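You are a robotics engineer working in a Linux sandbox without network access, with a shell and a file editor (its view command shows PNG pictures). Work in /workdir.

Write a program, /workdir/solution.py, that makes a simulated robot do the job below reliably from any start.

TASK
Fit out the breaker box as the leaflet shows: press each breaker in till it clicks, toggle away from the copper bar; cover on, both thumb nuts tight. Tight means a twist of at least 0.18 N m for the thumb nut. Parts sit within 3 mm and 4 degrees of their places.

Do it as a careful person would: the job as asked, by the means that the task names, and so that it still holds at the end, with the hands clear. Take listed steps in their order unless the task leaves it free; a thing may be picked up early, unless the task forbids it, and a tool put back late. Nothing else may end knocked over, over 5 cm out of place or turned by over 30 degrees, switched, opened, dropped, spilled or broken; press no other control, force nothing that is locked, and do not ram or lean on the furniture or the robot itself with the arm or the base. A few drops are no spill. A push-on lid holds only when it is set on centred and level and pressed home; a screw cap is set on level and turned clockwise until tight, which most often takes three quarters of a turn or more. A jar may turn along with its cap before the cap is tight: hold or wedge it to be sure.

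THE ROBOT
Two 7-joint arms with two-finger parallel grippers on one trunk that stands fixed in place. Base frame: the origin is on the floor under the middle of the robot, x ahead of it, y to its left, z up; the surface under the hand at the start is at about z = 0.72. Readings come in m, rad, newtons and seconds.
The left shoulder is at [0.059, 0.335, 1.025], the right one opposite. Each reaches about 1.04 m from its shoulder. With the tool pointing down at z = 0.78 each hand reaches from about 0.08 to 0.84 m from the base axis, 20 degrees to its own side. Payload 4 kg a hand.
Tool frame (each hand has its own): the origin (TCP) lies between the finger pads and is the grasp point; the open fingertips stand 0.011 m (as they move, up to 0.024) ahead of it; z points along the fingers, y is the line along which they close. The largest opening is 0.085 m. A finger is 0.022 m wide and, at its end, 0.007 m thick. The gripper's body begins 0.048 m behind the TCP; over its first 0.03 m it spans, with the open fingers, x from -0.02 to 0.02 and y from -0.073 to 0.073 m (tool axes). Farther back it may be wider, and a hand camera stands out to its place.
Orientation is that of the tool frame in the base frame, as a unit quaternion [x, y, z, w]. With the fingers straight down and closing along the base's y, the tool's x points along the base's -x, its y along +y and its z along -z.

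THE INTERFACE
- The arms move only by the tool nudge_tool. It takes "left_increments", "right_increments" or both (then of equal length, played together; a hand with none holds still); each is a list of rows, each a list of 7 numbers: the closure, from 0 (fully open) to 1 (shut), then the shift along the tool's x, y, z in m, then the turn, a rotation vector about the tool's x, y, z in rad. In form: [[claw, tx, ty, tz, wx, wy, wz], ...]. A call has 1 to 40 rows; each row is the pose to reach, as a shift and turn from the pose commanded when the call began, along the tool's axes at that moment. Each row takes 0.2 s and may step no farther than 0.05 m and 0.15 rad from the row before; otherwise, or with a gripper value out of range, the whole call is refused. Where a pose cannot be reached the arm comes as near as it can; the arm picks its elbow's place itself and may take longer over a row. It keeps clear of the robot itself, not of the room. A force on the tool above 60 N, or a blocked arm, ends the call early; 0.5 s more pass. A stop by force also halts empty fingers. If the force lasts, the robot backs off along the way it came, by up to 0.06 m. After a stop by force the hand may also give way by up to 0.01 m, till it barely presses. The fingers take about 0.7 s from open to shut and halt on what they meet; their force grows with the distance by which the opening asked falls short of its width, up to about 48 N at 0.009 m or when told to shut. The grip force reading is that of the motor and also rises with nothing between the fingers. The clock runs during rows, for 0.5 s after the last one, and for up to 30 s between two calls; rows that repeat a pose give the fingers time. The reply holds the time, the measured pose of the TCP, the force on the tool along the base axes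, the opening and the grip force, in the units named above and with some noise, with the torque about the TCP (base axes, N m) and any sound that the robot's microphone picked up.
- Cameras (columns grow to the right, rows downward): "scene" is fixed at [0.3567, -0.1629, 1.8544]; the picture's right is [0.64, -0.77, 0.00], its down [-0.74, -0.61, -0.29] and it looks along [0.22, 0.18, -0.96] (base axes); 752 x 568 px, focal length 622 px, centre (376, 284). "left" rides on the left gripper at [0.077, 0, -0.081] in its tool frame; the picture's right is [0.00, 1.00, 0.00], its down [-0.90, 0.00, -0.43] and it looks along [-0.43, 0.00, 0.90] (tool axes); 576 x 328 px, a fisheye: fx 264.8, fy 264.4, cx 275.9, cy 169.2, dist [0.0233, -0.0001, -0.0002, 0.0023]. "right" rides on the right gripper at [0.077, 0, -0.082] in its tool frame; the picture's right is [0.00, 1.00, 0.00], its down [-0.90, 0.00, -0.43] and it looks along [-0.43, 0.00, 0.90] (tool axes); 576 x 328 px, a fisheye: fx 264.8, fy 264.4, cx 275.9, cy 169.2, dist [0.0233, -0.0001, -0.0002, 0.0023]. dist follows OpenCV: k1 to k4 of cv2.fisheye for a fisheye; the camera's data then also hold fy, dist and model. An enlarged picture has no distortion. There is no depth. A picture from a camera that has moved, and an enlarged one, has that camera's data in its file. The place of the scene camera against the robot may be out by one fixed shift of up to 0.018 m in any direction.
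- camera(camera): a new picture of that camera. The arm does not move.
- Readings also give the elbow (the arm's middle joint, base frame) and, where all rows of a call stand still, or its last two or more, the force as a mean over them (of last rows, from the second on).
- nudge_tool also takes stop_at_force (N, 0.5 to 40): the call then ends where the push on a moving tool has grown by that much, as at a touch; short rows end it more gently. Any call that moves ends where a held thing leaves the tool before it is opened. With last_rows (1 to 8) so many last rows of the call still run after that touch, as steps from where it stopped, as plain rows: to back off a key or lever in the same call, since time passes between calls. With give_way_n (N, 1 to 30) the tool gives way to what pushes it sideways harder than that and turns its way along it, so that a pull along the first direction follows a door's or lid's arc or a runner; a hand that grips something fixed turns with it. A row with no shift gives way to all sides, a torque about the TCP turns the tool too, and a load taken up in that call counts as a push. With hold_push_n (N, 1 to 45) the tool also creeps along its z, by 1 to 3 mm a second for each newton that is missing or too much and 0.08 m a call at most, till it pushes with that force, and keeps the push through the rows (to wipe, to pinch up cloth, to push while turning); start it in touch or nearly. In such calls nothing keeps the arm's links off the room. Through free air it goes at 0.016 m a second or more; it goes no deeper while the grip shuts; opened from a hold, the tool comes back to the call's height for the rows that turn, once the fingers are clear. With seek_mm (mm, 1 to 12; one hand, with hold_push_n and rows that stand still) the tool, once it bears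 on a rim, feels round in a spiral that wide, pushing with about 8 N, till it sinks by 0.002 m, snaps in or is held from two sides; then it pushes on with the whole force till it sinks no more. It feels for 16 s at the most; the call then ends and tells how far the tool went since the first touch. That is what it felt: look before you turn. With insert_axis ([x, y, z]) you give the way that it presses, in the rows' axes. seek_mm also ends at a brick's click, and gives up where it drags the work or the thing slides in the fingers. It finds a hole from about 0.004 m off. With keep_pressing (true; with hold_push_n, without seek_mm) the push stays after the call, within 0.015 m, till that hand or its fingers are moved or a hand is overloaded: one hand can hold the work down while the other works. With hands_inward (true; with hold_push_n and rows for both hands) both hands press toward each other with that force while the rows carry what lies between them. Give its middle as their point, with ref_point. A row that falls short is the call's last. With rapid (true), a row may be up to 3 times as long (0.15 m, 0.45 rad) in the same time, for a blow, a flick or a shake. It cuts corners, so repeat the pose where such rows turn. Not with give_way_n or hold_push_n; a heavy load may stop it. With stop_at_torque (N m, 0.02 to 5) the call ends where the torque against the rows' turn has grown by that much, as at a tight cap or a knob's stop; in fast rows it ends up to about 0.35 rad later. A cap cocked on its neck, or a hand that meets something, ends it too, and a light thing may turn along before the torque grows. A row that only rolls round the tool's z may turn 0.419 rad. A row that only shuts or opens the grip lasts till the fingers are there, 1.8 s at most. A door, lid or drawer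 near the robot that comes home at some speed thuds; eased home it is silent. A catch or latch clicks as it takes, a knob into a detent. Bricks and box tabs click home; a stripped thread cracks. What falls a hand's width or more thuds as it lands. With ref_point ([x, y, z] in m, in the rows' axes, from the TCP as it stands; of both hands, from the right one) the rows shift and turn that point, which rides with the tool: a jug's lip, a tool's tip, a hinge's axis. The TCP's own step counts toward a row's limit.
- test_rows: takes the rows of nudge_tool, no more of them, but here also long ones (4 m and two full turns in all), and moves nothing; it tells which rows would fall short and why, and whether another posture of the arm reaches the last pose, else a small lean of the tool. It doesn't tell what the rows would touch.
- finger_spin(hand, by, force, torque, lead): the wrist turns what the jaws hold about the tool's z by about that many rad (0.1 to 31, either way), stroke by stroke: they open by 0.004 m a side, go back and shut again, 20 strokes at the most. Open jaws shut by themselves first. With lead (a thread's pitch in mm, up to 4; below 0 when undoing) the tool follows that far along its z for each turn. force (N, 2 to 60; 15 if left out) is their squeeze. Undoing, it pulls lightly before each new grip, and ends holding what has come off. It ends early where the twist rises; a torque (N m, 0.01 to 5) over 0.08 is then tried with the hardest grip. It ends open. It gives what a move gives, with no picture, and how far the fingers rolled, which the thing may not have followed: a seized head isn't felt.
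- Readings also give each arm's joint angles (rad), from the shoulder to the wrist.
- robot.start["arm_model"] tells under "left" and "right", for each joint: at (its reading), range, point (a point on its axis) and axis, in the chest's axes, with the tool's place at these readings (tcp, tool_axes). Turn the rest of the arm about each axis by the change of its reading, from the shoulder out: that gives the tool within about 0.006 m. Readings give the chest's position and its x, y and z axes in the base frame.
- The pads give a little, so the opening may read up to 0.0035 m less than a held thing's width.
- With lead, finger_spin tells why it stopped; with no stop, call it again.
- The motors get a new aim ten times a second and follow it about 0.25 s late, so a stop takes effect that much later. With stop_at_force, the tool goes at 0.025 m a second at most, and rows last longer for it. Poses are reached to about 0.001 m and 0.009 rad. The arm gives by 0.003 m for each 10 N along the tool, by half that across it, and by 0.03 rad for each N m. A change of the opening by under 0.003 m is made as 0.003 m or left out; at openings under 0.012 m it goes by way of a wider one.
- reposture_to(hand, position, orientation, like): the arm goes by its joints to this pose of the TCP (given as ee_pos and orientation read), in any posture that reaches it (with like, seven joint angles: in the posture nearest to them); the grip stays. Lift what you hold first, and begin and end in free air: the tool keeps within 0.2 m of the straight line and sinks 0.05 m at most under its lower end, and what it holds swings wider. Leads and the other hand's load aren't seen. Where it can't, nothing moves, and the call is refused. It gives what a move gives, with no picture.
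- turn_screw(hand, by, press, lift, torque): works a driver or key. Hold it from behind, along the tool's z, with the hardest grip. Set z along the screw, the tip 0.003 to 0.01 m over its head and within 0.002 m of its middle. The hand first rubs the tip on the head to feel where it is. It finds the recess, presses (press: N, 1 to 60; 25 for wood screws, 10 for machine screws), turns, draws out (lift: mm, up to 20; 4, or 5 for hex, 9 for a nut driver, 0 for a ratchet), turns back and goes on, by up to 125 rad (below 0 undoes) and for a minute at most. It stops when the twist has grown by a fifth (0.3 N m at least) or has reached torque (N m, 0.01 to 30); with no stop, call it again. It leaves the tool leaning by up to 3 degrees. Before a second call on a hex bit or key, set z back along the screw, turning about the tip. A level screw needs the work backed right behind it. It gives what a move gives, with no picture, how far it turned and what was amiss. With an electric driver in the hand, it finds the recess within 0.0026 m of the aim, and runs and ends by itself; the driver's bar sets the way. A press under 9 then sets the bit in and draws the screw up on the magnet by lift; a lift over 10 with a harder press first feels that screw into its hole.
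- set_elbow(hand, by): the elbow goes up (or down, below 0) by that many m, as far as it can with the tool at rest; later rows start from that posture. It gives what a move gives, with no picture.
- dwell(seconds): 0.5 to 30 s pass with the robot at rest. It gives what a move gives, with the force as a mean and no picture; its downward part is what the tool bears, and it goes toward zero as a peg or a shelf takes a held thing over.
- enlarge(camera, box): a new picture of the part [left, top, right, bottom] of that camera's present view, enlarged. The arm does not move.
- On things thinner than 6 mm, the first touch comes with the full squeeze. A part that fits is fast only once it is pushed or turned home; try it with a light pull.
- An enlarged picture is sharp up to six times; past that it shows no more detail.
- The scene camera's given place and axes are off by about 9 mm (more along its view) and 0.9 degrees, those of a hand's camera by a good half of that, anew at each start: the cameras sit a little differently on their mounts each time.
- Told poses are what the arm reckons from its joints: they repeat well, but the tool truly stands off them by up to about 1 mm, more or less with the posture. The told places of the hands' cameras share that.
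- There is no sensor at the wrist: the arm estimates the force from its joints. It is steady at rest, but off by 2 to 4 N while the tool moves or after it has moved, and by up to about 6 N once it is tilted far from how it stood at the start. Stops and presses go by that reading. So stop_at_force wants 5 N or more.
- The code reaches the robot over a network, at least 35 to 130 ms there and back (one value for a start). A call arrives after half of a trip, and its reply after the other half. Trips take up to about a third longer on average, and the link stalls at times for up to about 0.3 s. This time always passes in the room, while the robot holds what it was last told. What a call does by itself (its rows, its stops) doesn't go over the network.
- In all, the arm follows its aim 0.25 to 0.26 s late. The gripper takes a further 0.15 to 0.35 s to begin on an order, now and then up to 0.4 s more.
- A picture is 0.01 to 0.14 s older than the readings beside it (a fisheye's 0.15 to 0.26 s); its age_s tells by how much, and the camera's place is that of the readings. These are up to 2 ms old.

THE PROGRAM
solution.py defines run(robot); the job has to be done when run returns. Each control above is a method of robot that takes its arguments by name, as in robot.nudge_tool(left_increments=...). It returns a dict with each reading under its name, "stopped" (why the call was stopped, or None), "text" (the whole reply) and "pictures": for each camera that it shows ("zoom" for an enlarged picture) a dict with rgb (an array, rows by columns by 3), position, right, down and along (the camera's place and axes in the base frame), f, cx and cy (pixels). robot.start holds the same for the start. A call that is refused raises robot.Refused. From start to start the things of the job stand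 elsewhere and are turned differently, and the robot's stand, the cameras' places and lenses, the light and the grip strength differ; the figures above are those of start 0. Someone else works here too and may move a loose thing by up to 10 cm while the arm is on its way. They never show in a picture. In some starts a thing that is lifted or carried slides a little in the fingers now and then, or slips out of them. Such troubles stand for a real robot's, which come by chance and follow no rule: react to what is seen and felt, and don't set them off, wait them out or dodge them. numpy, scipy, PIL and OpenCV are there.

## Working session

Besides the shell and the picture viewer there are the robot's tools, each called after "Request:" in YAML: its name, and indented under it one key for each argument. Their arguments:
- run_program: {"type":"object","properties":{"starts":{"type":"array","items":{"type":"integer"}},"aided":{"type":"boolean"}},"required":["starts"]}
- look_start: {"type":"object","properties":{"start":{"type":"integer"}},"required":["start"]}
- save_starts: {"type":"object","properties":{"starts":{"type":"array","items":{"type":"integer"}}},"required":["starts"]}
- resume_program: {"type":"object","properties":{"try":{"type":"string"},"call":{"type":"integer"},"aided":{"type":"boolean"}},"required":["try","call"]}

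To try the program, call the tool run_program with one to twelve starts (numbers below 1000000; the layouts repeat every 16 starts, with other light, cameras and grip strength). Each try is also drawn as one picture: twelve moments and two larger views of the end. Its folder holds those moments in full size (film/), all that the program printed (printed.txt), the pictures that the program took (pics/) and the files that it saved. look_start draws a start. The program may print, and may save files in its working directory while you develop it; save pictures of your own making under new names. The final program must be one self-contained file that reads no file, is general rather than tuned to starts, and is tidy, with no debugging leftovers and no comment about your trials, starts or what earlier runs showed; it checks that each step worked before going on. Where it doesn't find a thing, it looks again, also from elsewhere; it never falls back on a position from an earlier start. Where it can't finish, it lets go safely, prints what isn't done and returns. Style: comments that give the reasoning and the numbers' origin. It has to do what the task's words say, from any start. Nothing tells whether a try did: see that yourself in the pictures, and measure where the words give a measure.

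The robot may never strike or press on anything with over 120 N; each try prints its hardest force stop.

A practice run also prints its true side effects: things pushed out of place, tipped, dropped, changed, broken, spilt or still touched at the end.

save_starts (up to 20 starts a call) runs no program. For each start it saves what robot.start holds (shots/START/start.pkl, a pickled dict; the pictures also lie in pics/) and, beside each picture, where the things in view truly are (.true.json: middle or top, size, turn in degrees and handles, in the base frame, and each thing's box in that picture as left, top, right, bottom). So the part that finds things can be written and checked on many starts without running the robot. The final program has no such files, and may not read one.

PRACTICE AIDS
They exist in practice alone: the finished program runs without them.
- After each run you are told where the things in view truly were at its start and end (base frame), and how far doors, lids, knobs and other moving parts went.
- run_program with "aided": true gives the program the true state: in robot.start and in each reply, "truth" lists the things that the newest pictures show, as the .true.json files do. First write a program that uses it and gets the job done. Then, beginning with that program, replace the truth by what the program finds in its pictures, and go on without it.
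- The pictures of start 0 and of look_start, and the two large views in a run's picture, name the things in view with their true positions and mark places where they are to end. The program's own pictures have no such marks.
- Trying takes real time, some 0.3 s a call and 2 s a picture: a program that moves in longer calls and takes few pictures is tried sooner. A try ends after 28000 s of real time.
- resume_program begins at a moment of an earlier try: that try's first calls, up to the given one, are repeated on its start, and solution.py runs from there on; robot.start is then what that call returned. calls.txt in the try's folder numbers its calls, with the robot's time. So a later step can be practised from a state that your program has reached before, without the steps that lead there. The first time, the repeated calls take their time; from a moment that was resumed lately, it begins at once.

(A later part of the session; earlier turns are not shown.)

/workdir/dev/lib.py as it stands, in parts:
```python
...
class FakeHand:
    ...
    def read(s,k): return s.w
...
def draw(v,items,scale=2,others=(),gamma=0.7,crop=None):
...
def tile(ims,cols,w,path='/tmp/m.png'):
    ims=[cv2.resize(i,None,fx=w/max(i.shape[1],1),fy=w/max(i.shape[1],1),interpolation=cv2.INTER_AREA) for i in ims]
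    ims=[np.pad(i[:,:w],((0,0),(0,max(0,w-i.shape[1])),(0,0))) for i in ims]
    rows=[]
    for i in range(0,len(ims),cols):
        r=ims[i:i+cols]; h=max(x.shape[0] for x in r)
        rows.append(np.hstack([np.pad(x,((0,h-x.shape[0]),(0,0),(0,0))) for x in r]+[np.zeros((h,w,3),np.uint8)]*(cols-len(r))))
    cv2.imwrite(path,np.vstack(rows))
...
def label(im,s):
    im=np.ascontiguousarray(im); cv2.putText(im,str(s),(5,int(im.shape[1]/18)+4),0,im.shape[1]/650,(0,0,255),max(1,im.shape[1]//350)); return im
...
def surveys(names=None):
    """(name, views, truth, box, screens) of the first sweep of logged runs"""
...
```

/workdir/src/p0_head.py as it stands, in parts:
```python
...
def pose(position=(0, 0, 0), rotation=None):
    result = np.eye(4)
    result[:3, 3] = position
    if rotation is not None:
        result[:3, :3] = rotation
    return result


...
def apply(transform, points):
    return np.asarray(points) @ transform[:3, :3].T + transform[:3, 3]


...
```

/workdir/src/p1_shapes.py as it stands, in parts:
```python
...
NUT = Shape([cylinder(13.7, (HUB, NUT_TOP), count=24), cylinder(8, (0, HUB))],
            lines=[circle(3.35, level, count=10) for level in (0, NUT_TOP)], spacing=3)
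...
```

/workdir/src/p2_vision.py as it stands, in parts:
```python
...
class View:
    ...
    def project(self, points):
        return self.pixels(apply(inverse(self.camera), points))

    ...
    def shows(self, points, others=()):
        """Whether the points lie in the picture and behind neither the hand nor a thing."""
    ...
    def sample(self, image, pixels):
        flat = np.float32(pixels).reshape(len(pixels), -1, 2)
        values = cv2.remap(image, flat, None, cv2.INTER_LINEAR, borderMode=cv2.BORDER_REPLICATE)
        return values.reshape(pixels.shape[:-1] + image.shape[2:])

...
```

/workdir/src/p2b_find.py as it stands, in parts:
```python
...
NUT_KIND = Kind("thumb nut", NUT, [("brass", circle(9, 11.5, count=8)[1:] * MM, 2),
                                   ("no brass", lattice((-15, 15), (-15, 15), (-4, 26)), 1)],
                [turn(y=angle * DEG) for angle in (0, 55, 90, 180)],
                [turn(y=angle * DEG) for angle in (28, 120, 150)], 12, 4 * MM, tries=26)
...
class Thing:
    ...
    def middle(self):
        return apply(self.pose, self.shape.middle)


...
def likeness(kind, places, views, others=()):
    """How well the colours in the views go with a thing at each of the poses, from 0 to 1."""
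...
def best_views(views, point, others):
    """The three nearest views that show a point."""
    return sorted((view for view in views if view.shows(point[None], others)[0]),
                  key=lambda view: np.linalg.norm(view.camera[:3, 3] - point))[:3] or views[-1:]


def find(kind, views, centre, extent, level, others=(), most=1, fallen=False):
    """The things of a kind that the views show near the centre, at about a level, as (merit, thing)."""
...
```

```bash
cd /workdir && cat dev/hooks.py dev/lib.py dev/off.py /tmp/t7.py /tmp/x2.py /tmp/sub.py; ls runs; df -h /workdir | tail -1; nproc
```

```text
# ======== development hooks (not part of the final program)
import pickle, time, sys, traceback
np.set_printoptions(precision=1, suppress=True, linewidth=200)
_LOG, _TXT = [], open('log.txt', 'w')
_S = {'job': None, 'rd': {}}
def _say(*a):
    print(f"{_S['rd'].get('time_s', 0):7.1f}", *a, file=_TXT, flush=True)
def _v(T): 
    v = to_vector(T); return np.r_[v[:3] * 1e3, v[3:] / DEG]
_call = Hand.call
def _call2(self, control, **kw):
    _S['rd'] = self.readings
    r = _call(self, control, **kw)
    _S['n'] = _S.get('n', 0) + 1
    if control == 'enlarge':
        job = _S['job']; pic = dict(r['pictures']['zoom'])
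        pic['jpg'] = cv2.imencode('.png', pic.pop('rgb'))[1]
        who = [f.name for f in traceback.extract_stack()[-6:-1]]
        _LOG.append(dict(pic=pic, hand=self.name, lens=self.lens, mount=self.mount, balance=self.balance, width=self.read('grip_width'), who=who, n=_S['n'],
                         hold=self.hold, load=self.load and self.load.kind.name, truth=r.get('truth'), widths=list(job.widths), extra=(job.covered, list(job.nuts)),
                         things=[(t.kind.name if t.kind else ('board' if t.shape is BOARD else 'leaflet'), t.pose) for t in job.things()]))
        _say(f"#{_S['n']} pic {len(_LOG)-1}", self.name[0], who[-2], who[-3])
    else:
        opts = {k: v for k, v in kw.items() if 'increments' not in k and k not in ('hand', 'position', 'orientation', 'like')}
        if opts or r.get('stopped') or r.get('heard') or control != 'nudge_tool':
            extra = {k: r[k] for k in ('heard', 'fingers rolled', 'strokes') if k in r}
            _say(f"#{_S['n']}", control[:6], self.name[0], opts, 'p', self.tool[:3, 3] * 1e3, 'F', np.array(self.read('wrist_force')), 'w', round(self.read('grip_width') * 1e3, 1), extra or '', (r.get('stopped') or '').replace('the force on the tool changed by as much as was asked','TOUCH').replace('stopped in ','').split(';')[0])
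    return r
Hand.call = _call2
def _wrap(cls, name, before=None, after=None):
    f = getattr(cls, name)
    def g(self, *a, **k):
        s = before(self, *a, **k) if before else None
        try: r = f(self, *a, **k)
        except Trouble as t:
            if not getattr(t, 'said', 0): _say('TROUBLE in', name, t.args, t.where is not None and t.where * 1e3); t.said = 1
            raise
        if after: after(self, s, r, *a, **k)
        return r
    setattr(cls, name, g)
_merit = merit
def merit(*a, **k):
    r = _merit(*a, **k); _S.setdefault('m', []).append(round(float(r[0]), 2)); return r
_fit = fit
def fit(*a, **k):
    r = _fit(*a, **k); _S.setdefault('f', []).append(round(float(r[1]), 2)); _S['last'] = r[0]; return r
def _clr(): _S['m'] = []; _S['f'] = []
def _tilt(T): return round(float(np.degrees(np.arccos(np.clip(T[2, 2], -1, 1)))))
_wrap(Job, 'pick', lambda s, h, t, g: _say('PICK', h.name, t.kind.name, t.middle * 1e3, 'tilt', _tilt(t.pose), 'width', g.width, 'final', g.final, 'fwd', g.tool[:3, 2], 'tooltilt', 180 - _tilt(t.pose @ g.tool)))
_wrap(Job, 'confirm', lambda s, t, v: (_clr(), t.pose)[1], lambda s, p, r, t, v: _say(' confirm', t.kind.name, r, _S['m'][0], len(_S['m']), _S['m'][-2:], _v(inverse(p) @ t.pose)))
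_wrap(Job, 'check_hold', lambda s, h, v=None: _clr(), lambda s, p, r, h, v=None: _say(' hold', r, _S['f'][0], max(_S['f']), len(_S['f']), _v(h.hold @ h.grasp.tool)))
_wrap(Job, 'find_on_stud', lambda s, *a: _clr(), lambda s, p, r, side, seat: _say(' ON STUD', _S['m'], _v(inverse(s.box.pose @ seat) @ r)))
_isf = Job.is_fast
def _isf2(hand):
    r = _isf(hand); _say(' FAST', r); return r
Job.is_fast = staticmethod(_isf2)
_wrap(Job, 'check_box', lambda s, v: (_clr(), s.box.pose)[1], lambda s, p, r, v: _say(' box', r, _S['f'][0] if _S['f'] else 0, max(_S['f'], default=0), len(_S['f']), _v(inverse(p) @ s.box.pose)[[0, 1, 2, 5]]))
_wrap(Job, 'tune_camera', lambda s, h: _clr(), lambda s, p, r, h: _say('TUNE', h.name, _v(h.mount), _S['f'][-3:], s.box.pose[:3, 3] * 1e3, round(heading(s.box.pose) / DEG, 2), h.balance * 100))
_wrap(Job, 'find_fixtures', lambda s, v: _clr(), lambda s, p, r, v: _say('FIXTURES', _S['f'][:6], len(_S['f']), [_v(inverse(s.box.pose) @ t.pose)[[0, 1, 5]] for t in s.fixed[1:]]))
_wrap(Job, 'update', None, lambda s, p, r, v, **k: _say('STOCK', k or '', [(t.kind.name[:3], (t.middle * 1e3).round().astype(int).tolist(), _tilt(t.pose)) for t in s.loose], 'missing', [k.name for k in set(s.wanted) if s.missing(k)]))
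_wrap(Job, 'unwind', lambda s, h: _say('UNWIND', h.name, h.tool[:3, 3] * 1e3, h.read('joint angles')))
_wrap(Job, 'lower', None, lambda s, p, r, h, place, *a, **k: _say(' lower ->', round(r * 1e3, 1), 'in box', _v(inverse(s.box.pose) @ h.load.pose)))
for _n in ('set_aside', 'fit_breaker', 'put_cover_on', 'start_nut', 'tighten', 'make_room', 'take_stock', 'free_hands', 'put_down'):
    _wrap(Job, _n, lambda s, *a, _n=_n, **k: _say(_n.upper(), round(time.process_time(), 1)))
[_wrap(Job, _n) for _n in ('move', 'aim', 'lift', 'mind_load')]
_KINDS = {k.name: k for k in (DOUBLE, GROUND_FAULT, SINGLE, NUT_KIND, COVER_KIND, BOX_KIND)}
def _name(t): return t.kind.name if t.kind else ('board' if t.shape is BOARD else 'leaflet')
def _snap(job, tag=''):
    st = dict(table=job.table, covered=job.covered, nuts=list(job.nuts), left=len(job.steps), widths=list(job.widths), wanted=[k.name for k in job.wanted], n=_S['n'],
              fixed=[(_name(t), t.pose) for t in job.fixed], loose=[(_name(t), t.pose) for t in job.loose], readings=dict(job.hands[0].readings),
              hands=[dict(mount=h.mount, balance=h.balance, commanded=h.commanded, opening=h.opening, hold=h.hold, load=h.load and (h.load.kind.name, GRASPS[h.load.kind].index(h.grasp))) for h in job.hands])
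    st['readings'].pop('truth', None)
    _S.setdefault('snaps', {})[_S['n']] = st
    _say('SNAP', _S['n'], tag)
def _restore(robot, run, n):
    D = pickle.load(open(f'/workdir/runs/{run}/snaps.pkl', 'rb')); st = D[n]
    class R:
        start = D['start']
        def __getattr__(s, k): return getattr(robot, k)
    job = Job(R()); job.table, job.widths, job.wanted = st['table'], st['widths'], [_KINDS[k] for k in st['wanted']]
    job.covered, job.nuts = st.get('covered', 'cover' not in st['wanted']), st.get('nuts', [-1] * (st['wanted'] == ['thumb nut']))
    job.steps = job.steps[-st.get('left', len(job.wanted)):]; st['fixed'] = st['fixed'][:3]
    mk = lambda n, p: Thing(_KINDS.get(n), p, {'board': BOARD, 'leaflet': LEAFLET, 'box': box_shape(job.widths, job.covered, job.nuts)}.get(n))
    job.fixed, job.loose = [mk(*a) for a in st['fixed']], [mk(*a) for a in st['loose']]
    job.box, job.board = job.fixed[:2]; job.hands[0].readings.update(st['readings']); _S['n'] = n; _S['start'] = D['start']
    for h, d in zip(job.hands, st['hands']):
        ld = d.pop('load'); h.__dict__.update(d)
        if ld: h.load = Thing(_KINDS[ld[0]], h.tool @ h.hold); h.grasp = GRASPS[h.load.kind][ld[1]]
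    return job
[_wrap(Job, _n, lambda s, *a: _snap(s, s.steps[0][0])) for _n in ('fit_breaker', 'put_cover_on', 'fit_nut')]
def _go_on(robot, run, n):
    job = _restore(robot, run, n)
    while job.steps and job.insist(job.steps[0][1]): job.steps.pop(0)
    job.finish(); print('left', len(job.steps))
_wrap(Job, 'fetch', None, lambda s, p, r, *a: _snap(s, 'fetched'))
_init = Job.__init__
def _init2(self, robot): _S['job'] = self; _S['start'] = robot.start; _init(self, robot)
Job.__init__ = _init2
_run = run
def run(robot):
    try: globals().get('_test', _run)(robot)
    except Exception: _say(traceback.format_exc()); raise
    finally:
        _say('END cpu', time.process_time()); pickle.dump(_LOG, open('log.pkl', 'wb')); pickle.dump({**_S.get('snaps', {}), 'start': _S['start']}, open('snaps.pkl', 'wb'))
import pickle,sys,time
src=''.join(open(f'/workdir/src/{f}').read() for f in ('p0_head.py','p1_shapes.py','p2_vision.py','p2b_find.py','p3_arm.py','p4_plan.py'))
exec(compile(src,'sol','exec'))
np.set_printoptions(precision=2,suppress=True,linewidth=170)
class FakeHand:
    def __init__(s,name,lens): s.name=name; s.lens=lens; s.mount=np.eye(4); s.w=0.085
    def read(s,k): return s.w
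class T:
    def __init__(s,shape,pose): s.shape=shape; s.pose=pose
def load(run):
    L=pickle.load(open(f'/workdir/runs/{run}/log.pkl','rb')); H={}; V=[]
    for l in L[1:]:
        if l['hand'] not in H: H[l['hand']]=FakeHand(l['hand'],inverse(l['tool'])@told_camera(l['pic']))
        h=H[l['hand']]; h.w=l['width']; v=View(l['pic'],h); v.tag=l['tag']; v.raw=l['pic']['rgb']; V.append(v)
    return L[0]['truth'],H,V
def draw(v,items,scale=2,others=(),gamma=0.7,crop=None):
    im=(255*(v.raw[:,:,::-1]/255.)**gamma).astype(np.uint8)
    im=cv2.resize(im,None,fx=scale,fy=scale,interpolation=cv2.INTER_CUBIC); allp=[]
    for k,(shape,place) in enumerate(items):
        idx=v.visible_edges(shape,place,others)
        px=(v.project(apply(place,shape.points[idx]))+.5)*scale-.5; allp.append(px)
        for p in px: cv2.circle(im,tuple((p*16).astype(int)),14,[(0,0,255),(0,255,0),(255,0,255),(0,255,255),(255,255,0)][k%5],-1,cv2.LINE_AA,4)
    if crop is not None:
        p=np.vstack(allp)
        if len(p):
            a=np.maximum(p.min(0)-crop,0).astype(int); b=(p.max(0)+crop).astype(int); im=im[a[1]:b[1],a[0]:b[0]]
    return im
def tile(ims,cols,w,path='/tmp/m.png'):
    ims=[cv2.resize(i,None,fx=w/max(i.shape[1],1),fy=w/max(i.shape[1],1),interpolation=cv2.INTER_AREA) for i in ims]
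    ims=[np.pad(i[:,:w],((0,0),(0,max(0,w-i.shape[1])),(0,0))) for i in ims]
    rows=[]
    for i in range(0,len(ims),cols):
        r=ims[i:i+cols]; h=max(x.shape[0] for x in r)
        rows.append(np.hstack([np.pad(x,((0,h-x.shape[0]),(0,0),(0,0))) for x in r]+[np.zeros((h,w,3),np.uint8)]*(cols-len(r))))
    cv2.imwrite(path,np.vstack(rows))
def true_box(truth):
    c=[t for t in truth if t['name']=='breaker box'][0]['centre']
    return shift(c[0],c[1],0.732)@turn(z=-np.pi/2)
KINDS={k.name:k for k in (DOUBLE,GROUND_FAULT,SINGLE,NUT_KIND,COVER_KIND,BOX_KIND)}
def logview(e):
    h=FakeHand(e['hand'],e['lens']); h.mount=e['mount']; h.balance=e['balance']; h.w=e['width']
    pic=dict(e['pic']); pic['rgb']=cv2.imdecode(pic['jpg'],1); v=View(pic,h); v.raw=pic['rgb']; v.e=e
    v.things=[Thing(KINDS.get(n),p,{'board':BOARD,'leaflet':LEAFLET,'box':box_shape(e['widths'],*e.get('extra',()))}.get(n)) for n,p in e['things']]
    v.screens=[t for t in v.things if t.shape is not BOARD]
    return v
def logs(run): return pickle.load(open(f'/workdir/runs/{run}/log.pkl','rb'))
def label(im,s):
    im=np.ascontiguousarray(im); cv2.putText(im,str(s),(5,int(im.shape[1]/18)+4),0,im.shape[1]/650,(0,0,255),max(1,im.shape[1]//350)); return im
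def V6(T): v=to_vector(T); return np.r_[v[:3]*1e3,v[3:]/DEG]
def surveys(names=None):
    """(name, views, truth, box, screens) of the first sweep of logged runs"""
    M=pickle.load(open('/workdir/dev/mounts.pkl','rb'))
    import glob,os
    for run in names or sorted(os.path.basename(os.path.dirname(p)) for p in glob.glob('/workdir/runs/0[01]*/log.pkl')):
        if run<'008': continue
        if run[:3]=='008':
            s=int(run[9:]); truth,H,V=load(run)
            for n,h in H.items():
                h.mount,B=M[s,n]; vs=[v for v in V if v.hand is h and v.tag=='box']
                P=apply(B,lattice((-140,-120,120,140),(-9,9),(66,))); c=np.median(np.vstack([v.sample(v.rgb,v.project(P))[v.shows(P)] for v in vs]),0); h.balance=np.float32(c.mean()/c)
            vs=[v for v in V if v.tag=='survey']
        else:
            L=logs(run); es=[e for e in L if e['who'][-3]=='sweep'][:8]; vs=[logview(e) for e in es]; B=es[0]['things'][0][1]
            truth=list({(t['name'],tuple(np.round(t['centre'],2))):t for e in es for t in e['truth'] or []}.values())
        yield run,vs,truth,B,[Thing(BOX_KIND,B),Thing(None,B@shift(0.04,0.21,-.012),LEAFLET)]
# offline: the whole dev build, without a robot
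import os, pickle
os.chdir('/tmp')
_src=''.join(open(f'/workdir/src/{f}').read() for f in sorted(os.listdir('/workdir/src')) if f.endswith('.py'))+open('/workdir/dev/hooks.py').read()
exec(compile(_src,'sol','exec'))
class NoRobot:
    class Refused(Exception): pass
def offjob(run,n): return _restore(NoRobot(),run,n)
exec(open('/workdir/dev/lib.py').read())
kinds=[k for k in ((COVER_KIND,1),(DOUBLE,1),(GROUND_FAULT,2),(SINGLE,4),(NUT_KIND,2)) if k[0].name[:3] in sys.argv[1]]
for run,vs,truth,B,scr in surveys(sys.argv[2:]):
    SURE=0.3; line=[]
    for kind,most in kinds:
        t=time.time(); r=find(kind,vs,(.575,0),(.375,.75),.74 if kind is COVER_KIND else .727,scr,most=most+1); t=time.time()-t; o=[]
        for val,th in r:
            tr=min((x for x in truth if kind.name.split()[0] in x['name'] and 'board' not in x['name']),key=lambda x:np.linalg.norm(x['centre']-th.middle),default=None)
            o.append(f"{val:.2f}:{np.linalg.norm(th.middle-tr['centre'])*1e3:.0f}{np.degrees(np.arccos(th.pose[2,2]))-tr['tilt']:+.0f}" if tr else f'{val:.2f}')
        line+=[kind.name[:3].upper(),f'{t:.0f}s',*o]
    print(run,*line,flush=True)
def _test(robot): _go_on(robot, "011_start17", 426)
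def sub(f,a,b,n=1):
    f='/workdir/'+f; s=open(f).read(); assert s.count(a)>=1,(f,a); open(f,'w').write(s.replace(a,b) if n==0 else s.replace(a,b,n))
002_start0
003_start15
004_start15
005_start12
006_start14
007_start14
008_start0
008_start1
008_start2
008_start3
008_start4
008_start5
008_start6
008_start7
009_start0
010_start17
010_start19
010_start29
011_start17
011_start19
011_start29
012_start17
013_start17
014_start17
/dev/vda        252G  2.6G   79G   4% /
2
```

```bash
cd /workdir && cat > /tmp/t8.py <<'E'
exec(open('/workdir/dev/lib.py').read())
ims=[]
names=[r for r in sorted(__import__('os').listdir('runs')) if '008'<=r[:3]<='011']
for run,vs,truth,B,scr in surveys(names):
    SURE=0.3
    r=find(NUT_KIND,vs,(.575,0),(.375,.75),.727,scr,most=4)
    o=[]
    for val,th in r:
        tr=min((x for x in truth if 'thumb' in x['name']),key=lambda x:np.linalg.norm(x['centre']-th.middle),default=None)
        d=np.linalg.norm(th.middle-tr['centre'])*1e3 if tr else -1
        bv=best_views(vs,th.middle,scr)
        nv=sum(v.shows(th.middle[None],scr)[0] for v in vs)
        lk=likeness(NUT_KIND,th.pose[None],bv,scr)[0]
        v=bv[0]; px=v.project(th.middle[None])[0]; c=np.median(v.sample(v.rgb,v.project(apply(th.pose,NUT_KIND.paints[0][1])))*v.hand.balance,0)
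        o.append(f"{val:.2f} d{d:.0f} n{nv} l{lk:.2f} {c.round()} {(th.middle*1e3).round()}")
        if d>8 and val>0.5:
            ims.append(label(draw(v,[(NUT,th.pose)],scale=4,crop=120),f'{run[2:]} {val:.2f}'))
    print(run,*o,sep='\n    ',flush=True)
tile(ims,5,300)
E
timeout 570 python3 /tmp/t8.py
```

```text
008_start0
    0.97 d1 n3 l0.95 [125.  91.  36.] [ 729. -378.  741.]
    0.95 d8 n2 l0.97 [137. 101.  45.] [ 748. -249.  733.]
    0.72 d262 n1 l0.73 [62. 42. 20.] [ 880. -593.  742.]
    0.59 d296 n1 l0.68 [89. 67. 31.] [ 917. -607.  742.]
008_start1
    0.86 d2 n5 l0.94 [114.  86.  38.] [ 766. -209.  742.]
    0.83 d2 n6 l0.94 [108.  82.  36.] [735. -70. 741.]
    0.80 d359 n1 l0.82 [70. 47. 23.] [ 680. -559.  742.]
    0.58 d306 n3 l0.81 [74. 54. 31.] [ 932. -467.  736.]
008_start2
    1.00 d2 n2 l0.94 [130.  96.  43.] [ 764. -331.  740.]
    0.98 d2 n3 l0.83 [136. 103.  46.] [ 818. -266.  740.]
    0.80 d381 n1 l0.77 [87. 61. 32.] [ 699. -707.  738.]
    0.67 d302 n1 l0.91 [50. 33. 14.] [ 923. -586.  740.]
008_start3
    0.99 d6 n1 l0.93 [128.  92.  38.] [ 762. -385.  735.]
    0.95 d6 n1 l0.94 [134. 100.  45.] [ 822. -349.  733.]
    0.71 d127 n1 l0.93 [67. 48. 28.] [ 824. -493.  741.]
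    0.68 d175 n1 l0.81 [114.  90.  43.] [ 914. -496.  740.]
008_start4
    0.99 d1 n5 l0.96 [103.  76.  32.] [754.  86. 740.]
    0.99 d1 n6 l0.94 [96. 69. 27.] [ 715. -259.  741.]
    0.69 d349 n1 l0.63 [71. 45. 18.] [ 674. -605.  736.]
    0.67 d346 n1 l0.87 [71. 45. 18.] [ 651. -599.  746.]
008_start5
    1.00 d3 n1 l0.96 [136. 102.  46.] [ 799. -380.  738.]
    0.84 d1 n3 l0.94 [140. 104.  46.] [ 720. -158.  740.]
    0.65 d202 n1 l0.61 [78. 56. 29.] [ 904. -551.  743.]
    0.62 d252 n1 l0.84 [94. 69. 34.] [ 949. -581.  742.]
008_start6
    0.98 d5 n1 l0.92 [93. 64. 22.] [ 768. -478.  736.]
    0.91 d1 n3 l0.95 [118.  87.  37.] [ 725. -219.  741.]
    0.74 d245 n1 l0.79 [76. 51. 25.] [ 679. -706.  739.]
    0.69 d148 n1 l0.96 [46. 28. 11.] [ 862. -587.  744.]
008_start7
    0.67 d224 n1 l0.93 [76. 49. 22.] [ 695. -599.  744.]
    0.65 d216 n1 l0.91 [89. 62. 32.] [ 755. -607.  742.]
    0.60 d239 n1 l0.92 [80. 53. 25.] [ 669. -603.  738.]
    0.55 d264 n1 l0.73 [98. 70. 38.] [ 727. -651.  743.]
009_start0
    0.95 d2 n4 l0.97 [128.  93.  36.] [ 729. -377.  742.]
    0.95 d1 n3 l0.90 [138. 102.  43.] [ 745. -247.  741.]
    0.63 d242 n1 l0.76 [67. 47. 25.] [ 827. -600.  737.]
    0.58 d331 n1 l0.71 [86. 63. 33.] [ 707. -708.  742.]
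010_start17
    0.97 d2 n3 l0.92 [131.  96.  41.] [ 764. -212.  741.]
    0.85 d2 n3 l0.97 [142. 106.  46.] [734. -73. 741.]
    0.59 d428 n1 l0.87 [84. 55. 27.] [ 683. -630.  742.]
    0.57 d252 n1 l0.83 [73. 49. 24.] [ 836. -452.  734.]
010_start19
    0.95 d1 n3 l0.96 [111.  81.  32.] [ 758. -385.  741.]
    0.83 d5 n2 l0.89 [146. 107.  44.] [ 820. -350.  733.]
    0.61 d134 n1 l0.88 [61. 41. 21.] [ 826. -501.  738.]
    0.59 d307 n0 l0.66 [90. 62. 32.] [ 691. -685.  746.]
010_start29
    0.84 d1 n4 l0.95 [121.  90.  39.] [ 751. -223.  740.]
    0.78 d0 n2 l0.66 [190. 168. 114.] [ 811. -385.  733.]
    0.75 d215 n0 l0.08 [168. 150. 128.] [ 871. -591.  746.]
    0.71 d219 n1 l0.74 [42. 30. 16.] [ 850. -600.  741.]
011_start17
    0.87 d2 n3 l0.92 [130.  97.  41.] [ 765. -212.  741.]
    0.79 d431 n1 l0.69 [87. 61. 30.] [ 688. -634.  733.]
    0.76 d2 n3 l0.98 [143. 107.  47.] [734. -73. 739.]
    0.63 d247 n1 l0.98 [83. 54. 24.] [ 820. -451.  747.]
011_start19
    0.94 d1 n3 l0.97 [111.  81.  32.] [ 759. -385.  740.]
    0.83 d5 n2 l0.87 [137.  99.  39.] [ 821. -350.  733.]
    0.73 d169 n0 l0.63 [58. 51. 43.] [ 887. -504.  747.]
    0.65 d275 n1 l0.90 [89. 62. 32.] [ 664. -643.  740.]
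011_start29
    0.81 d1 n2 l0.68 [219. 191. 131.] [ 810. -385.  734.]
    0.78 d1 n4 l0.94 [125.  93.  40.] [ 751. -223.  740.]
    0.76 d224 n1 l0.65 [75. 55. 34.] [ 881. -598.  744.]
    0.70 d394 n1 l0.75 [91. 63. 34.] [ 652. -745.  742.]
```

Request:
resume_program:
  try: "011_start17"
  call: 426
  aided: true

```text
start 17: the program ran to its end; ended at 1594 s after 153 calls; force stops 0; side effects: none; picture: runs/015_start17/film.png
truly, at the start (base frame, m): breaker cover middle [0.595, -0.26, 0.753], turned -90.0 degrees; double breaker middle [0.829, 0.3, 0.751], turned -5.0 degrees; ground-fault breaker middle [0.541, 0.533, 0.742], turned 90.0 degrees; single breaker middle [0.741, 0.49, 0.744], turned 162.0 degrees; single breaker middle [0.744, 0.289, 0.744], turned 122.0 degrees; ground-fault breaker middle [0.684, 0.404, 0.744], turned 92.0 degrees; single breaker middle [0.648, 0.327, 0.744], turned 128.0 degrees; single breaker middle [0.459, 0.257, 0.74], turned -180.0 degrees; thumb nut middle [0.734, -0.071, 0.74], turned -94.0 degrees; thumb nut middle [0.765, -0.21, 0.74], turned 83.0 degrees; breaker box middle [0.595, 0.08, 0.771], turned -90.0 degrees; breaker box kit board middle [0.64, 0.04, 0.73], turned -90.0 degrees
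truly, at the end (base frame, m): breaker cover middle [0.596, 0.081, 0.811], turned -90.0 degrees; double breaker middle [0.595, 0.156, 0.782], turned -90.0 degrees; ground-fault breaker middle [0.595, 0.042, 0.782], turned -90.0 degrees; single breaker middle [0.595, 0.016, 0.782], turned -90.0 degrees; single breaker middle [0.595, 0.067, 0.782], turned -90.0 degrees; ground-fault breaker middle [0.595, 0.118, 0.782], turned -90.0 degrees; single breaker middle [0.595, 0.092, 0.782], turned -90.0 degrees; single breaker middle [0.595, -0.009, 0.782], turned -90.0 degrees; thumb nut middle [0.595, -0.049, 0.809], turned 158.0 degrees; thumb nut middle [0.595, 0.209, 0.809], turned 83.0 degrees
Trouble: the grip on the thumb nut is 0 mm wide.
Trouble: the fingers do not get round the thumb nut.
Trouble: the fingers do not get round the thumb nut.
left 0
```

```bash
cd /workdir && cat runs/015_start17/log.txt | cut -c1-210
```

```text
    0.0 SNAP 426 the cover
    0.0 PUT_COVER_ON 1.2
  919.0 #429 pic 0 r look_at put_cover_on
  919.0  box True 0.89 0.89 5 [ 0.1 -1.2  0.  -0.1]
  919.0 PICK right cover [ 594.7 -259.8  753.5] tilt 0 width 12 final True fwd [ 0.  0. -1.] tooltilt 0
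  922.9 #431 pic 1 r pick g
  922.9  confirm cover True 0.85 2 [0.85, 0.85] [ 1.3  1.4  0.5 -0.  -0.  -0.1]
  927.5 #433 nudge_ r {'stop_at_force': 8} p [ 543.2 -260.5  771.3] F [-1.4  1.2 -1.6] w 31.6  
  931.3 #435 nudge_ r {'stop_at_force': 20} p [ 543.1 -260.5  806. ] F [ 2.   0.7 -6.8] w 12.1  
  931.3 #436 pic 2 r check_hold g
  931.3  hold True 0.81 0.81 1 [ 0.   0.2  0.8  0.2 -0.   0.2]
  936.1 #439 pic 3 r aim g
  936.1  hold True 0.99 0.99 1 [-0.   0.   0.8  0.1  0.   0.2]
  936.1  box True 0.93 0.93 5 [ 0.1  1.3  0.  -0. ]
  936.1 SNAP 439 fetched
  937.8 #440 nudge_ r {'stop_at_force': 10} p [543.4  79.6 844.4] F [ 2.3  1.  -4.9] w 12.1  
  937.8  lower -> -0.3 in box [-0.7 -1.2 81.3 -0.1  0.2 -0.1]
  939.3 #441 nudge_ r {'stop_at_force': 6} p [544.5  77.9 828.9] F [-1.  -1.3 -1.6] w 11.6  
  939.3  lower -> 1.6 in box [ 0.9 -0.1 65.7 -0.2  0.4 -0.1]
  942.7 #444 pic 4 r <lambda> put_cover_on
  942.7  box True 0.85 0.85 5 [-0.6 -1.8 -0.   0. ]
  942.7  confirm cover True 0.98 2 [0.98, 0.91] [-2.1 -1.1 -0.7 -0.1 -0.8 -0.1]
  942.7 SNAP 444 the left thumb nut
  942.7 START_NUT 2.7
  942.7 PICK right thumb nut [ 764.8 -210.8  740.8] tilt 0 width 26 final False fwd [ 0.2  0.3 -0.9] tooltilt 20
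  953.6 #447 pic 5 r pick g
  953.6  confirm thumb nut True 0.98 60 [0.87, 0.98] [ 0.2  0.8 -0.1  0.   0.   0. ]
  959.1 #449 nudge_ r {'stop_at_force': 8} p [ 762.2 -216.   762.6] F [ 1.6  0.2 -1.4] w 39.9  
  962.9 #451 nudge_ r {'stop_at_force': 20} p [ 761.6 -215.9  798. ] F [ 0.2  0.2 -2.3] w 26.4  
  962.9 #452 pic 6 r check_hold g
  962.9  hold True 0.79 0.79 1 [ 0.4 -0.  -0.4 -0.   0.2  0. ]
  962.9 SET_ASIDE 5.9
  968.9 #454 pic 7 r check_hold g
  968.9  hold True 1.0 1.0 1 [ 1.7 -0.  -2.3 -0.   1.1  0. ]
  971.1 #455 nudge_ r {'stop_at_force': 6} p [ 389.6 -139.6  750.4] F [-0.1 -0.7 -0.9] w 26.4  row 2 (right hand): TOUCH
  971.1  lower -> 3.2 in box [ 221.  -208.7  -10.3   -0.3    0.6 -134.7]
  974.5 PICK left thumb nut [ 384.2 -140.5  728.4] tilt 0 width 26 final True fwd [ 0.  0. -1.] tooltilt 0
  987.0 #461 pic 8 l pick g
  987.0  confirm thumb nut True 0.96 79 [0.96, 0.96] [0.9 3.1 0.2 0.  0.  0.1]
  992.0 #463 nudge_ l {'stop_at_force': 8} p [ 382.2 -140.8  751.5] F [-0.3 -0.1  1.6] w 40.5  
  996.4 TROUBLE in pick ('the grip on the thumb nut is 0 mm wide',) [ 381.3 -142.   728.6]
  996.4 FREE_HANDS 9.1
 1003.0 #467 nudge_ l {'stop_at_force': 20} p [ 382.6 -140.5  920.3] F [-0.2 -0.7 -0.7] w 39.9  
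 1003.0 TAKE_STOCK 9.2
 1005.1 #469 pic 9 l look_at look_round
 1008.2 #471 pic 10 l look_at look_round
 1008.2  box False 0 0 0 [ 0.  0.  0. -0.]
 1008.2  confirm thumb nut False 0.0 20 [0.31, 0.0] [ 0.  0. -0. -0.  0.  0.]
 1008.2  confirm thumb nut True 0.95 70 [0.95, 0.97] [-0.8  0.2 -0.2  0.5  2.4 -0.3]
 1008.2 STOCK  [('thu', [733, -72, 741], 0), ('thu', [328, -110, 729], 0)] missing []
 1008.2 SNAP 471 the left thumb nut
 1008.2 START_NUT 11.2
 1008.2 PICK left thumb nut [ 327.7 -110.2  728.8] tilt 0 width 26 final True fwd [ 0.  0. -1.] tooltilt 0
 1018.9 #474 pic 11 l pick g
 1018.9  confirm thumb nut True 0.96 66 [0.96, 0.96] [ 0.5 -0.1 -0.2  0.   0.  -0.2]
 1023.9 #476 nudge_ l {'stop_at_force': 8} p [ 328.6 -110.   752. ] F [-0.6  0.8  1.4] w 40.5  
 1027.7 #478 nudge_ l {'stop_at_force': 20} p [ 328.4 -110.6  787.2] F [-0.8  1.  -0.5] w 26.0  
 1027.7 #479 pic 12 l check_hold g
 1027.7  hold True 1.0 1.0 1 [-0.2 -0.   0.3  0.   0.5  0. ]
 1036.7 #482 pic 13 l aim g
 1036.7  hold True 1.0 1.0 1 [-0.4 -0.   0.5 -0.   0.1  0. ]
 1036.7  box True 0.84 0.84 5 [ 2.7 -0.5  0.  -0.2]
 1036.7 SNAP 482 fetched
 1038.1 #483 nudge_ l {'stop_at_force': 20} p [595.6 207.3 858.9] F [0.2 0.2 1.5] w 26.0  
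 1038.1  lower -> -0.3 in box [-130.3    0.2   94.7    0.1   -0.3    0.1]
 1038.1 #484 pic 14 l aim g
 1038.1  hold True 1.0 1.0 1 [-0.4 -0.   0.4 -0.   0.1  0. ]
 1038.1  box True 0.82 0.82 5 [-0.1  0.4  0.   0.1]
 1039.7 #485 nudge_ l {'stop_at_force': 10} p [594.7 207.5 845.8] F [-0.1  1.4  0.1] w 26.0  
 1039.7  lower -> -0.4 in box [-130.7   -0.8   81.6    0.2    0.2   -0.4]
 1040.8 #486 nudge_ l {'stop_at_force': 6} p [595.1 207.6 839.5] F [ 0.4  0.3 -3.7] w 26.0  row 2 (left hand): TOUCH
 1040.8  lower -> 4.3 in box [-130.8   -0.5   75.3    0.2    0.1   -0.2]
 1042.7 #487 nudge_ l {'hold_push_n': 6} p [595.5 207.6 839.4] F [-2.1  2.1  7. ] w 26.0  
 1046.5 #488 nudge_ l {'hold_push_n': 6} p [594.7 208.7 839.2] F [-3.9  3.2  5.1] w 26.0  
 1048.7 #489 nudge_ l {'hold_push_n': 1} p [594.8 208.6 839.3] F [-2.3  2.9  0.5] w 26.0  
 1051.3  FAST True
 1057.9 #495 pic 15 l look_at look_round
 1060.4 #497 pic 16 l look_at look_round
 1060.4  box True 0.92 0.92 5 [-2.2 -1.5 -0.   0.2]
 1060.4  ON STUD [0.99, 0.99, 0.99] [ 0.7  0.2  6.  -0.   0.  -0. ]
 1060.4 TIGHTEN 15.5
 1062.7 #499 pic 17 l tighten g
 1062.7 TROUBLE in tighten ('the fingers do not get round the thumb nut',) False
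 1062.7 FREE_HANDS 15.7
 1065.5 #500 nudge_ l {'stop_at_force': 20} p [594.5 206.6 920.4] F [ 1.2  0.7 -0.1] w 39.9  
 1065.5 TAKE_STOCK 15.7
 1065.5 SNAP 500 the left thumb nut
 1067.3 #502 pic 18 l look_at look_round
 1069.8 #504 pic 19 l look_at look_round
 1069.8  box True 0.91 0.91 5 [ 0.4 -0.  -0.   0. ]
 1069.8  ON STUD [1.0, 1.0, 1.0] [ 0.7  0.2  5.8 -0.   0.  -0. ]
 1069.8 TIGHTEN 16.4
 1072.1 #506 pic 20 l tighten g
 1072.1 TROUBLE in tighten ('the fingers do not get round the thumb nut',) False
 1072.1 FREE_HANDS 16.5
 1074.9 #507 nudge_ l {'stop_at_force': 20} p [594.9 208.4 919.3] F [-0.4  0.4  0. ] w 40.5  
 1074.9 TAKE_STOCK 16.6
 1074.9 SNAP 507 the left thumb nut
 1076.7 #509 pic 21 l look_at look_round
 1079.2 #511 pic 22 l look_at look_round
 1079.2  box True 0.9 0.9 5 [-0.2 -0.1 -0.  -0.1]
 1079.2  ON STUD [0.99, 0.99, 0.99] [ 0.5  0.2  5.2 -0.   0.  -0. ]
 1079.2 TIGHTEN 17.3
 1082.3 #513 pic 23 l tighten g
 1084.6 #514 nudge_ l {'stop_at_force': 8} p [594.6 208.4 839.1] F [1.3 0.5 0.8] w 40.5  
 1148.4 #515 finger l {'by': 31, 'lead': 1.0, 'torque': 0.3} p [595.3 208.5 836.8] F [1.1 2.2 2.2] w 40.5 {'fingers rolled': 15.708, 'strokes': 6} 
 1208.0 #516 finger l {'by': 31, 'lead': 1.0, 'torque': 0.3} p [594.8 209.1 835. ] F [0.8 1.6 0.4] w 39.3 {'fingers rolled': 12.566, 'strokes': 5} 
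 1260.5 #517 finger l {'by': 31, 'lead': 1.0, 'torque': 0.3} p [595.1 208.9 833.6] F [1.7 0.8 1.5] w 39.3 {'fingers rolled': 7.854, 'strokes': 5} the twist at the wrist rose to the torque asked for
 1272.5 #518 finger l {'by': 31, 'lead': 1.0, 'torque': 0.3} p [595.2 208.5 833.6] F [-0.5  1.6  1. ] w 39.3 {'fingers rolled': 0.017, 'strokes': 2} the twist at the wrist rose to the torque asked for
 1284.4 #519 finger l {'by': 1.5, 'lead': 1.0, 'torque': 0.4} p [595.3 208.2 833.8] F [0.6 1.5 0.6] w 39.3 {'fingers rolled': 0.017, 'strokes': 2} the twist at the wrist rose to the torque asked for
 1289.4 #523 pic 24 l look_at look_round
 1291.8 #525 pic 25 l look_at look_round
 1291.8  box True 0.9 0.9 5 [-0.4  0.3 -0.   0.1]
 1291.8  ON STUD [0.98, 0.98, 0.98] [ 0.8  0.2  0.1 -0.   0.  -0. ]
 1291.8 SNAP 525 the right thumb nut
 1291.8 START_NUT 18.3
 1291.8 PICK left thumb nut [732.9 -71.9 741.4] tilt 0 width 26 final False fwd [ 0.3 -0.  -0.9] tooltilt 20
 1297.7 #527 pic 26 l pick g
 1297.7  confirm thumb nut True 0.97 66 [0.97, 0.97] [-0.2 -0.2 -1.   0.   0.   0. ]
 1302.6 #529 nudge_ l {'stop_at_force': 8} p [725.8 -70.2 762.6] F [1.6 0.7 1.9] w 40.5  
 1306.6 #531 nudge_ l {'stop_at_force': 20} p [726.2 -70.4 798.1] F [ 1.2  0.2 -0.4] w 26.4  
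 1306.6 #532 pic 27 l check_hold g
 1306.6  hold True 0.99 0.99 1 [ 0.7 -0.  -0.  -0.   0.  -0. ]
 1306.6 SET_ASIDE 20.8
 1314.5 #535 pic 28 l check_hold g
 1314.5  hold True 0.99 0.99 1 [ 0.9 -0.1 -0.1 -0.  -0.3 -0. ]
 1316.5 #536 nudge_ l {'stop_at_force': 6} p [392.5 -80.3 750.5] F [0.2 3.1 5.5] w 26.4  
 1316.5  lower -> 2.1 in box [ 160.3 -208.3  -11.4    0.2    0.   -89.8]
 1319.8 PICK left thumb nut [384.3 -80.5 728.4] tilt 0 width 26 final True fwd [ 0.  0. -1.] tooltilt 0
 1328.8 #541 pic 29 l pick g
 1328.8  confirm thumb nut True 0.97 63 [0.97, 0.97] [ 0.7  1.4  0.2 -0.   0.  -0.1]
 1334.3 #543 nudge_ l {'stop_at_force': 8} p [383.3 -80.7 752.3] F [0.7 2.4 1.6] w 39.9  
 1338.1 #545 nudge_ l {'stop_at_force': 20} p [383.  -80.  787.6] F [1.4 1.  1. ] w 26.4  
 1338.1 #546 pic 30 l check_hold g
 1338.1  hold True 1.0 1.0 1 [ 0.5 -0.   0.5 -0.   0.2  0. ]
 1341.9 #548 pic 31 l aim g
 1341.9  hold True 0.92 0.92 1 [ 0.4 -0.   0.6 -0.   0.1 -0. ]
 1341.9  box True 0.78 0.78 5 [ 0.9  3.   0.  -0.5]
 1341.9 SNAP 548 fetched
 1343.2 #549 nudge_ l {'stop_at_force': 20} p [594.7 -50.9 859.6] F [0.2 1.3 0.6] w 26.4  
 1343.2  lower -> 0.3 in box [128.7  -0.1  95.3  -0.2  -0.2   0.4]
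 1343.2 #550 pic 32 l aim g
 1343.2  hold True 0.95 0.95 1 [ 0.5 -0.   0.5 -0.  -0.2 -0. ]
 1343.2  box True 0.81 0.81 5 [-0.2 -0.2  0.  -0.1]
 1344.8 #551 nudge_ l {'stop_at_force': 10} p [594.1 -51.8 846.2] F [0.3 1.1 1.1] w 26.4  
 1344.8  lower -> 0.0 in box [129.6  -0.2  82.    0.    0.1  -0.1]
 1346.0 #552 nudge_ l {'stop_at_force': 6} p [594.6 -51.5 839.8] F [-0.7  1.1  0.1] w 26.0  row 2 (left hand): TOUCH
 1346.0  lower -> 4.6 in box [129.3   0.4  75.6   0.2   0.1  -0. ]
 1347.8 #553 nudge_ l {'hold_push_n': 6} p [594.6 -51.6 839.8] F [-5.   3.9  6.7] w 26.0  
 1351.6 #554 nudge_ l {'hold_push_n': 6} p [593.3 -49.2 839.1] F [-5.7  4.6  4.7] w 26.0  
 1353.8 #555 nudge_ l {'hold_push_n': 1} p [593.4 -49.2 839.1] F [-4.6  3.5  1. ] w 26.0  
 1356.4  FAST True
 1362.2 #561 pic 33 l look_at look_round
 1365.9 #563 pic 34 l look_at look_round
 1365.9  box True 0.89 0.89 5 [-0.3 -1.2  0.   0.7]
 1365.9  ON STUD [0.98, 0.98, 0.98] [-0.6 -0.5  7.   0.  -0.   0. ]
 1365.9 TIGHTEN 24.6
 1368.0 #565 pic 35 l tighten g
 1370.4 #566 nudge_ l {'stop_at_force': 8} p [594.1 -49.7 840. ] F [0.2 0.6 1.7] w 40.8  
 1435.8 #567 finger l {'by': 31, 'lead': 1.0, 'torque': 0.3} p [594.7 -49.6 837.1] F [0.4 2.  1.6] w 40.5 {'fingers rolled': 16.755, 'strokes': 6} 
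 1495.3 #568 finger l {'by': 31, 'lead': 1.0, 'torque': 0.3} p [594.9 -49.1 834.8] F [-0.3  0.5  1.2] w 40.5 {'fingers rolled': 12.566, 'strokes': 5} 
 1559.0 #569 finger l {'by': 31, 'lead': 1.0, 'torque': 0.3} p [594.6 -49.  834.5] F [-0.1  1.2  0.7] w 85.2 {'fingers rolled': 6.51, 'strokes': 5} the twist at the wrist rose to the torque asked for
 1571.2 #570 finger l {'by': 31, 'lead': 1.0, 'torque': 0.3} p [594.6 -49.1 834.6] F [-0.9  0.7  0. ] w 39.6 {'fingers rolled': 0.017, 'strokes': 2} the twist at the wrist rose to the torque asked for
 1580.2 #571 finger l {'by': 1.5, 'lead': 1.0, 'torque': 0.4} p [595.  -49.3 834.5] F [-0.2  1.8  0.9] w 39.3 {'fingers rolled': 1.501, 'strokes': 2} 
 1585.3 #575 pic 36 l look_at look_round
 1587.8 #577 pic 37 l look_at look_round
 1587.8  box True 0.92 0.92 5 [-1.1  0.2  0.  -0.4]
 1587.8  ON STUD [0.98, 0.97, 0.97] [-0.9  0.4  0.4 -0.   0.  -0. ]
 1587.8 FREE_HANDS 25.6
 1587.8 FREE_HANDS 25.6
 1594.1 END cpu 25.626239663
```

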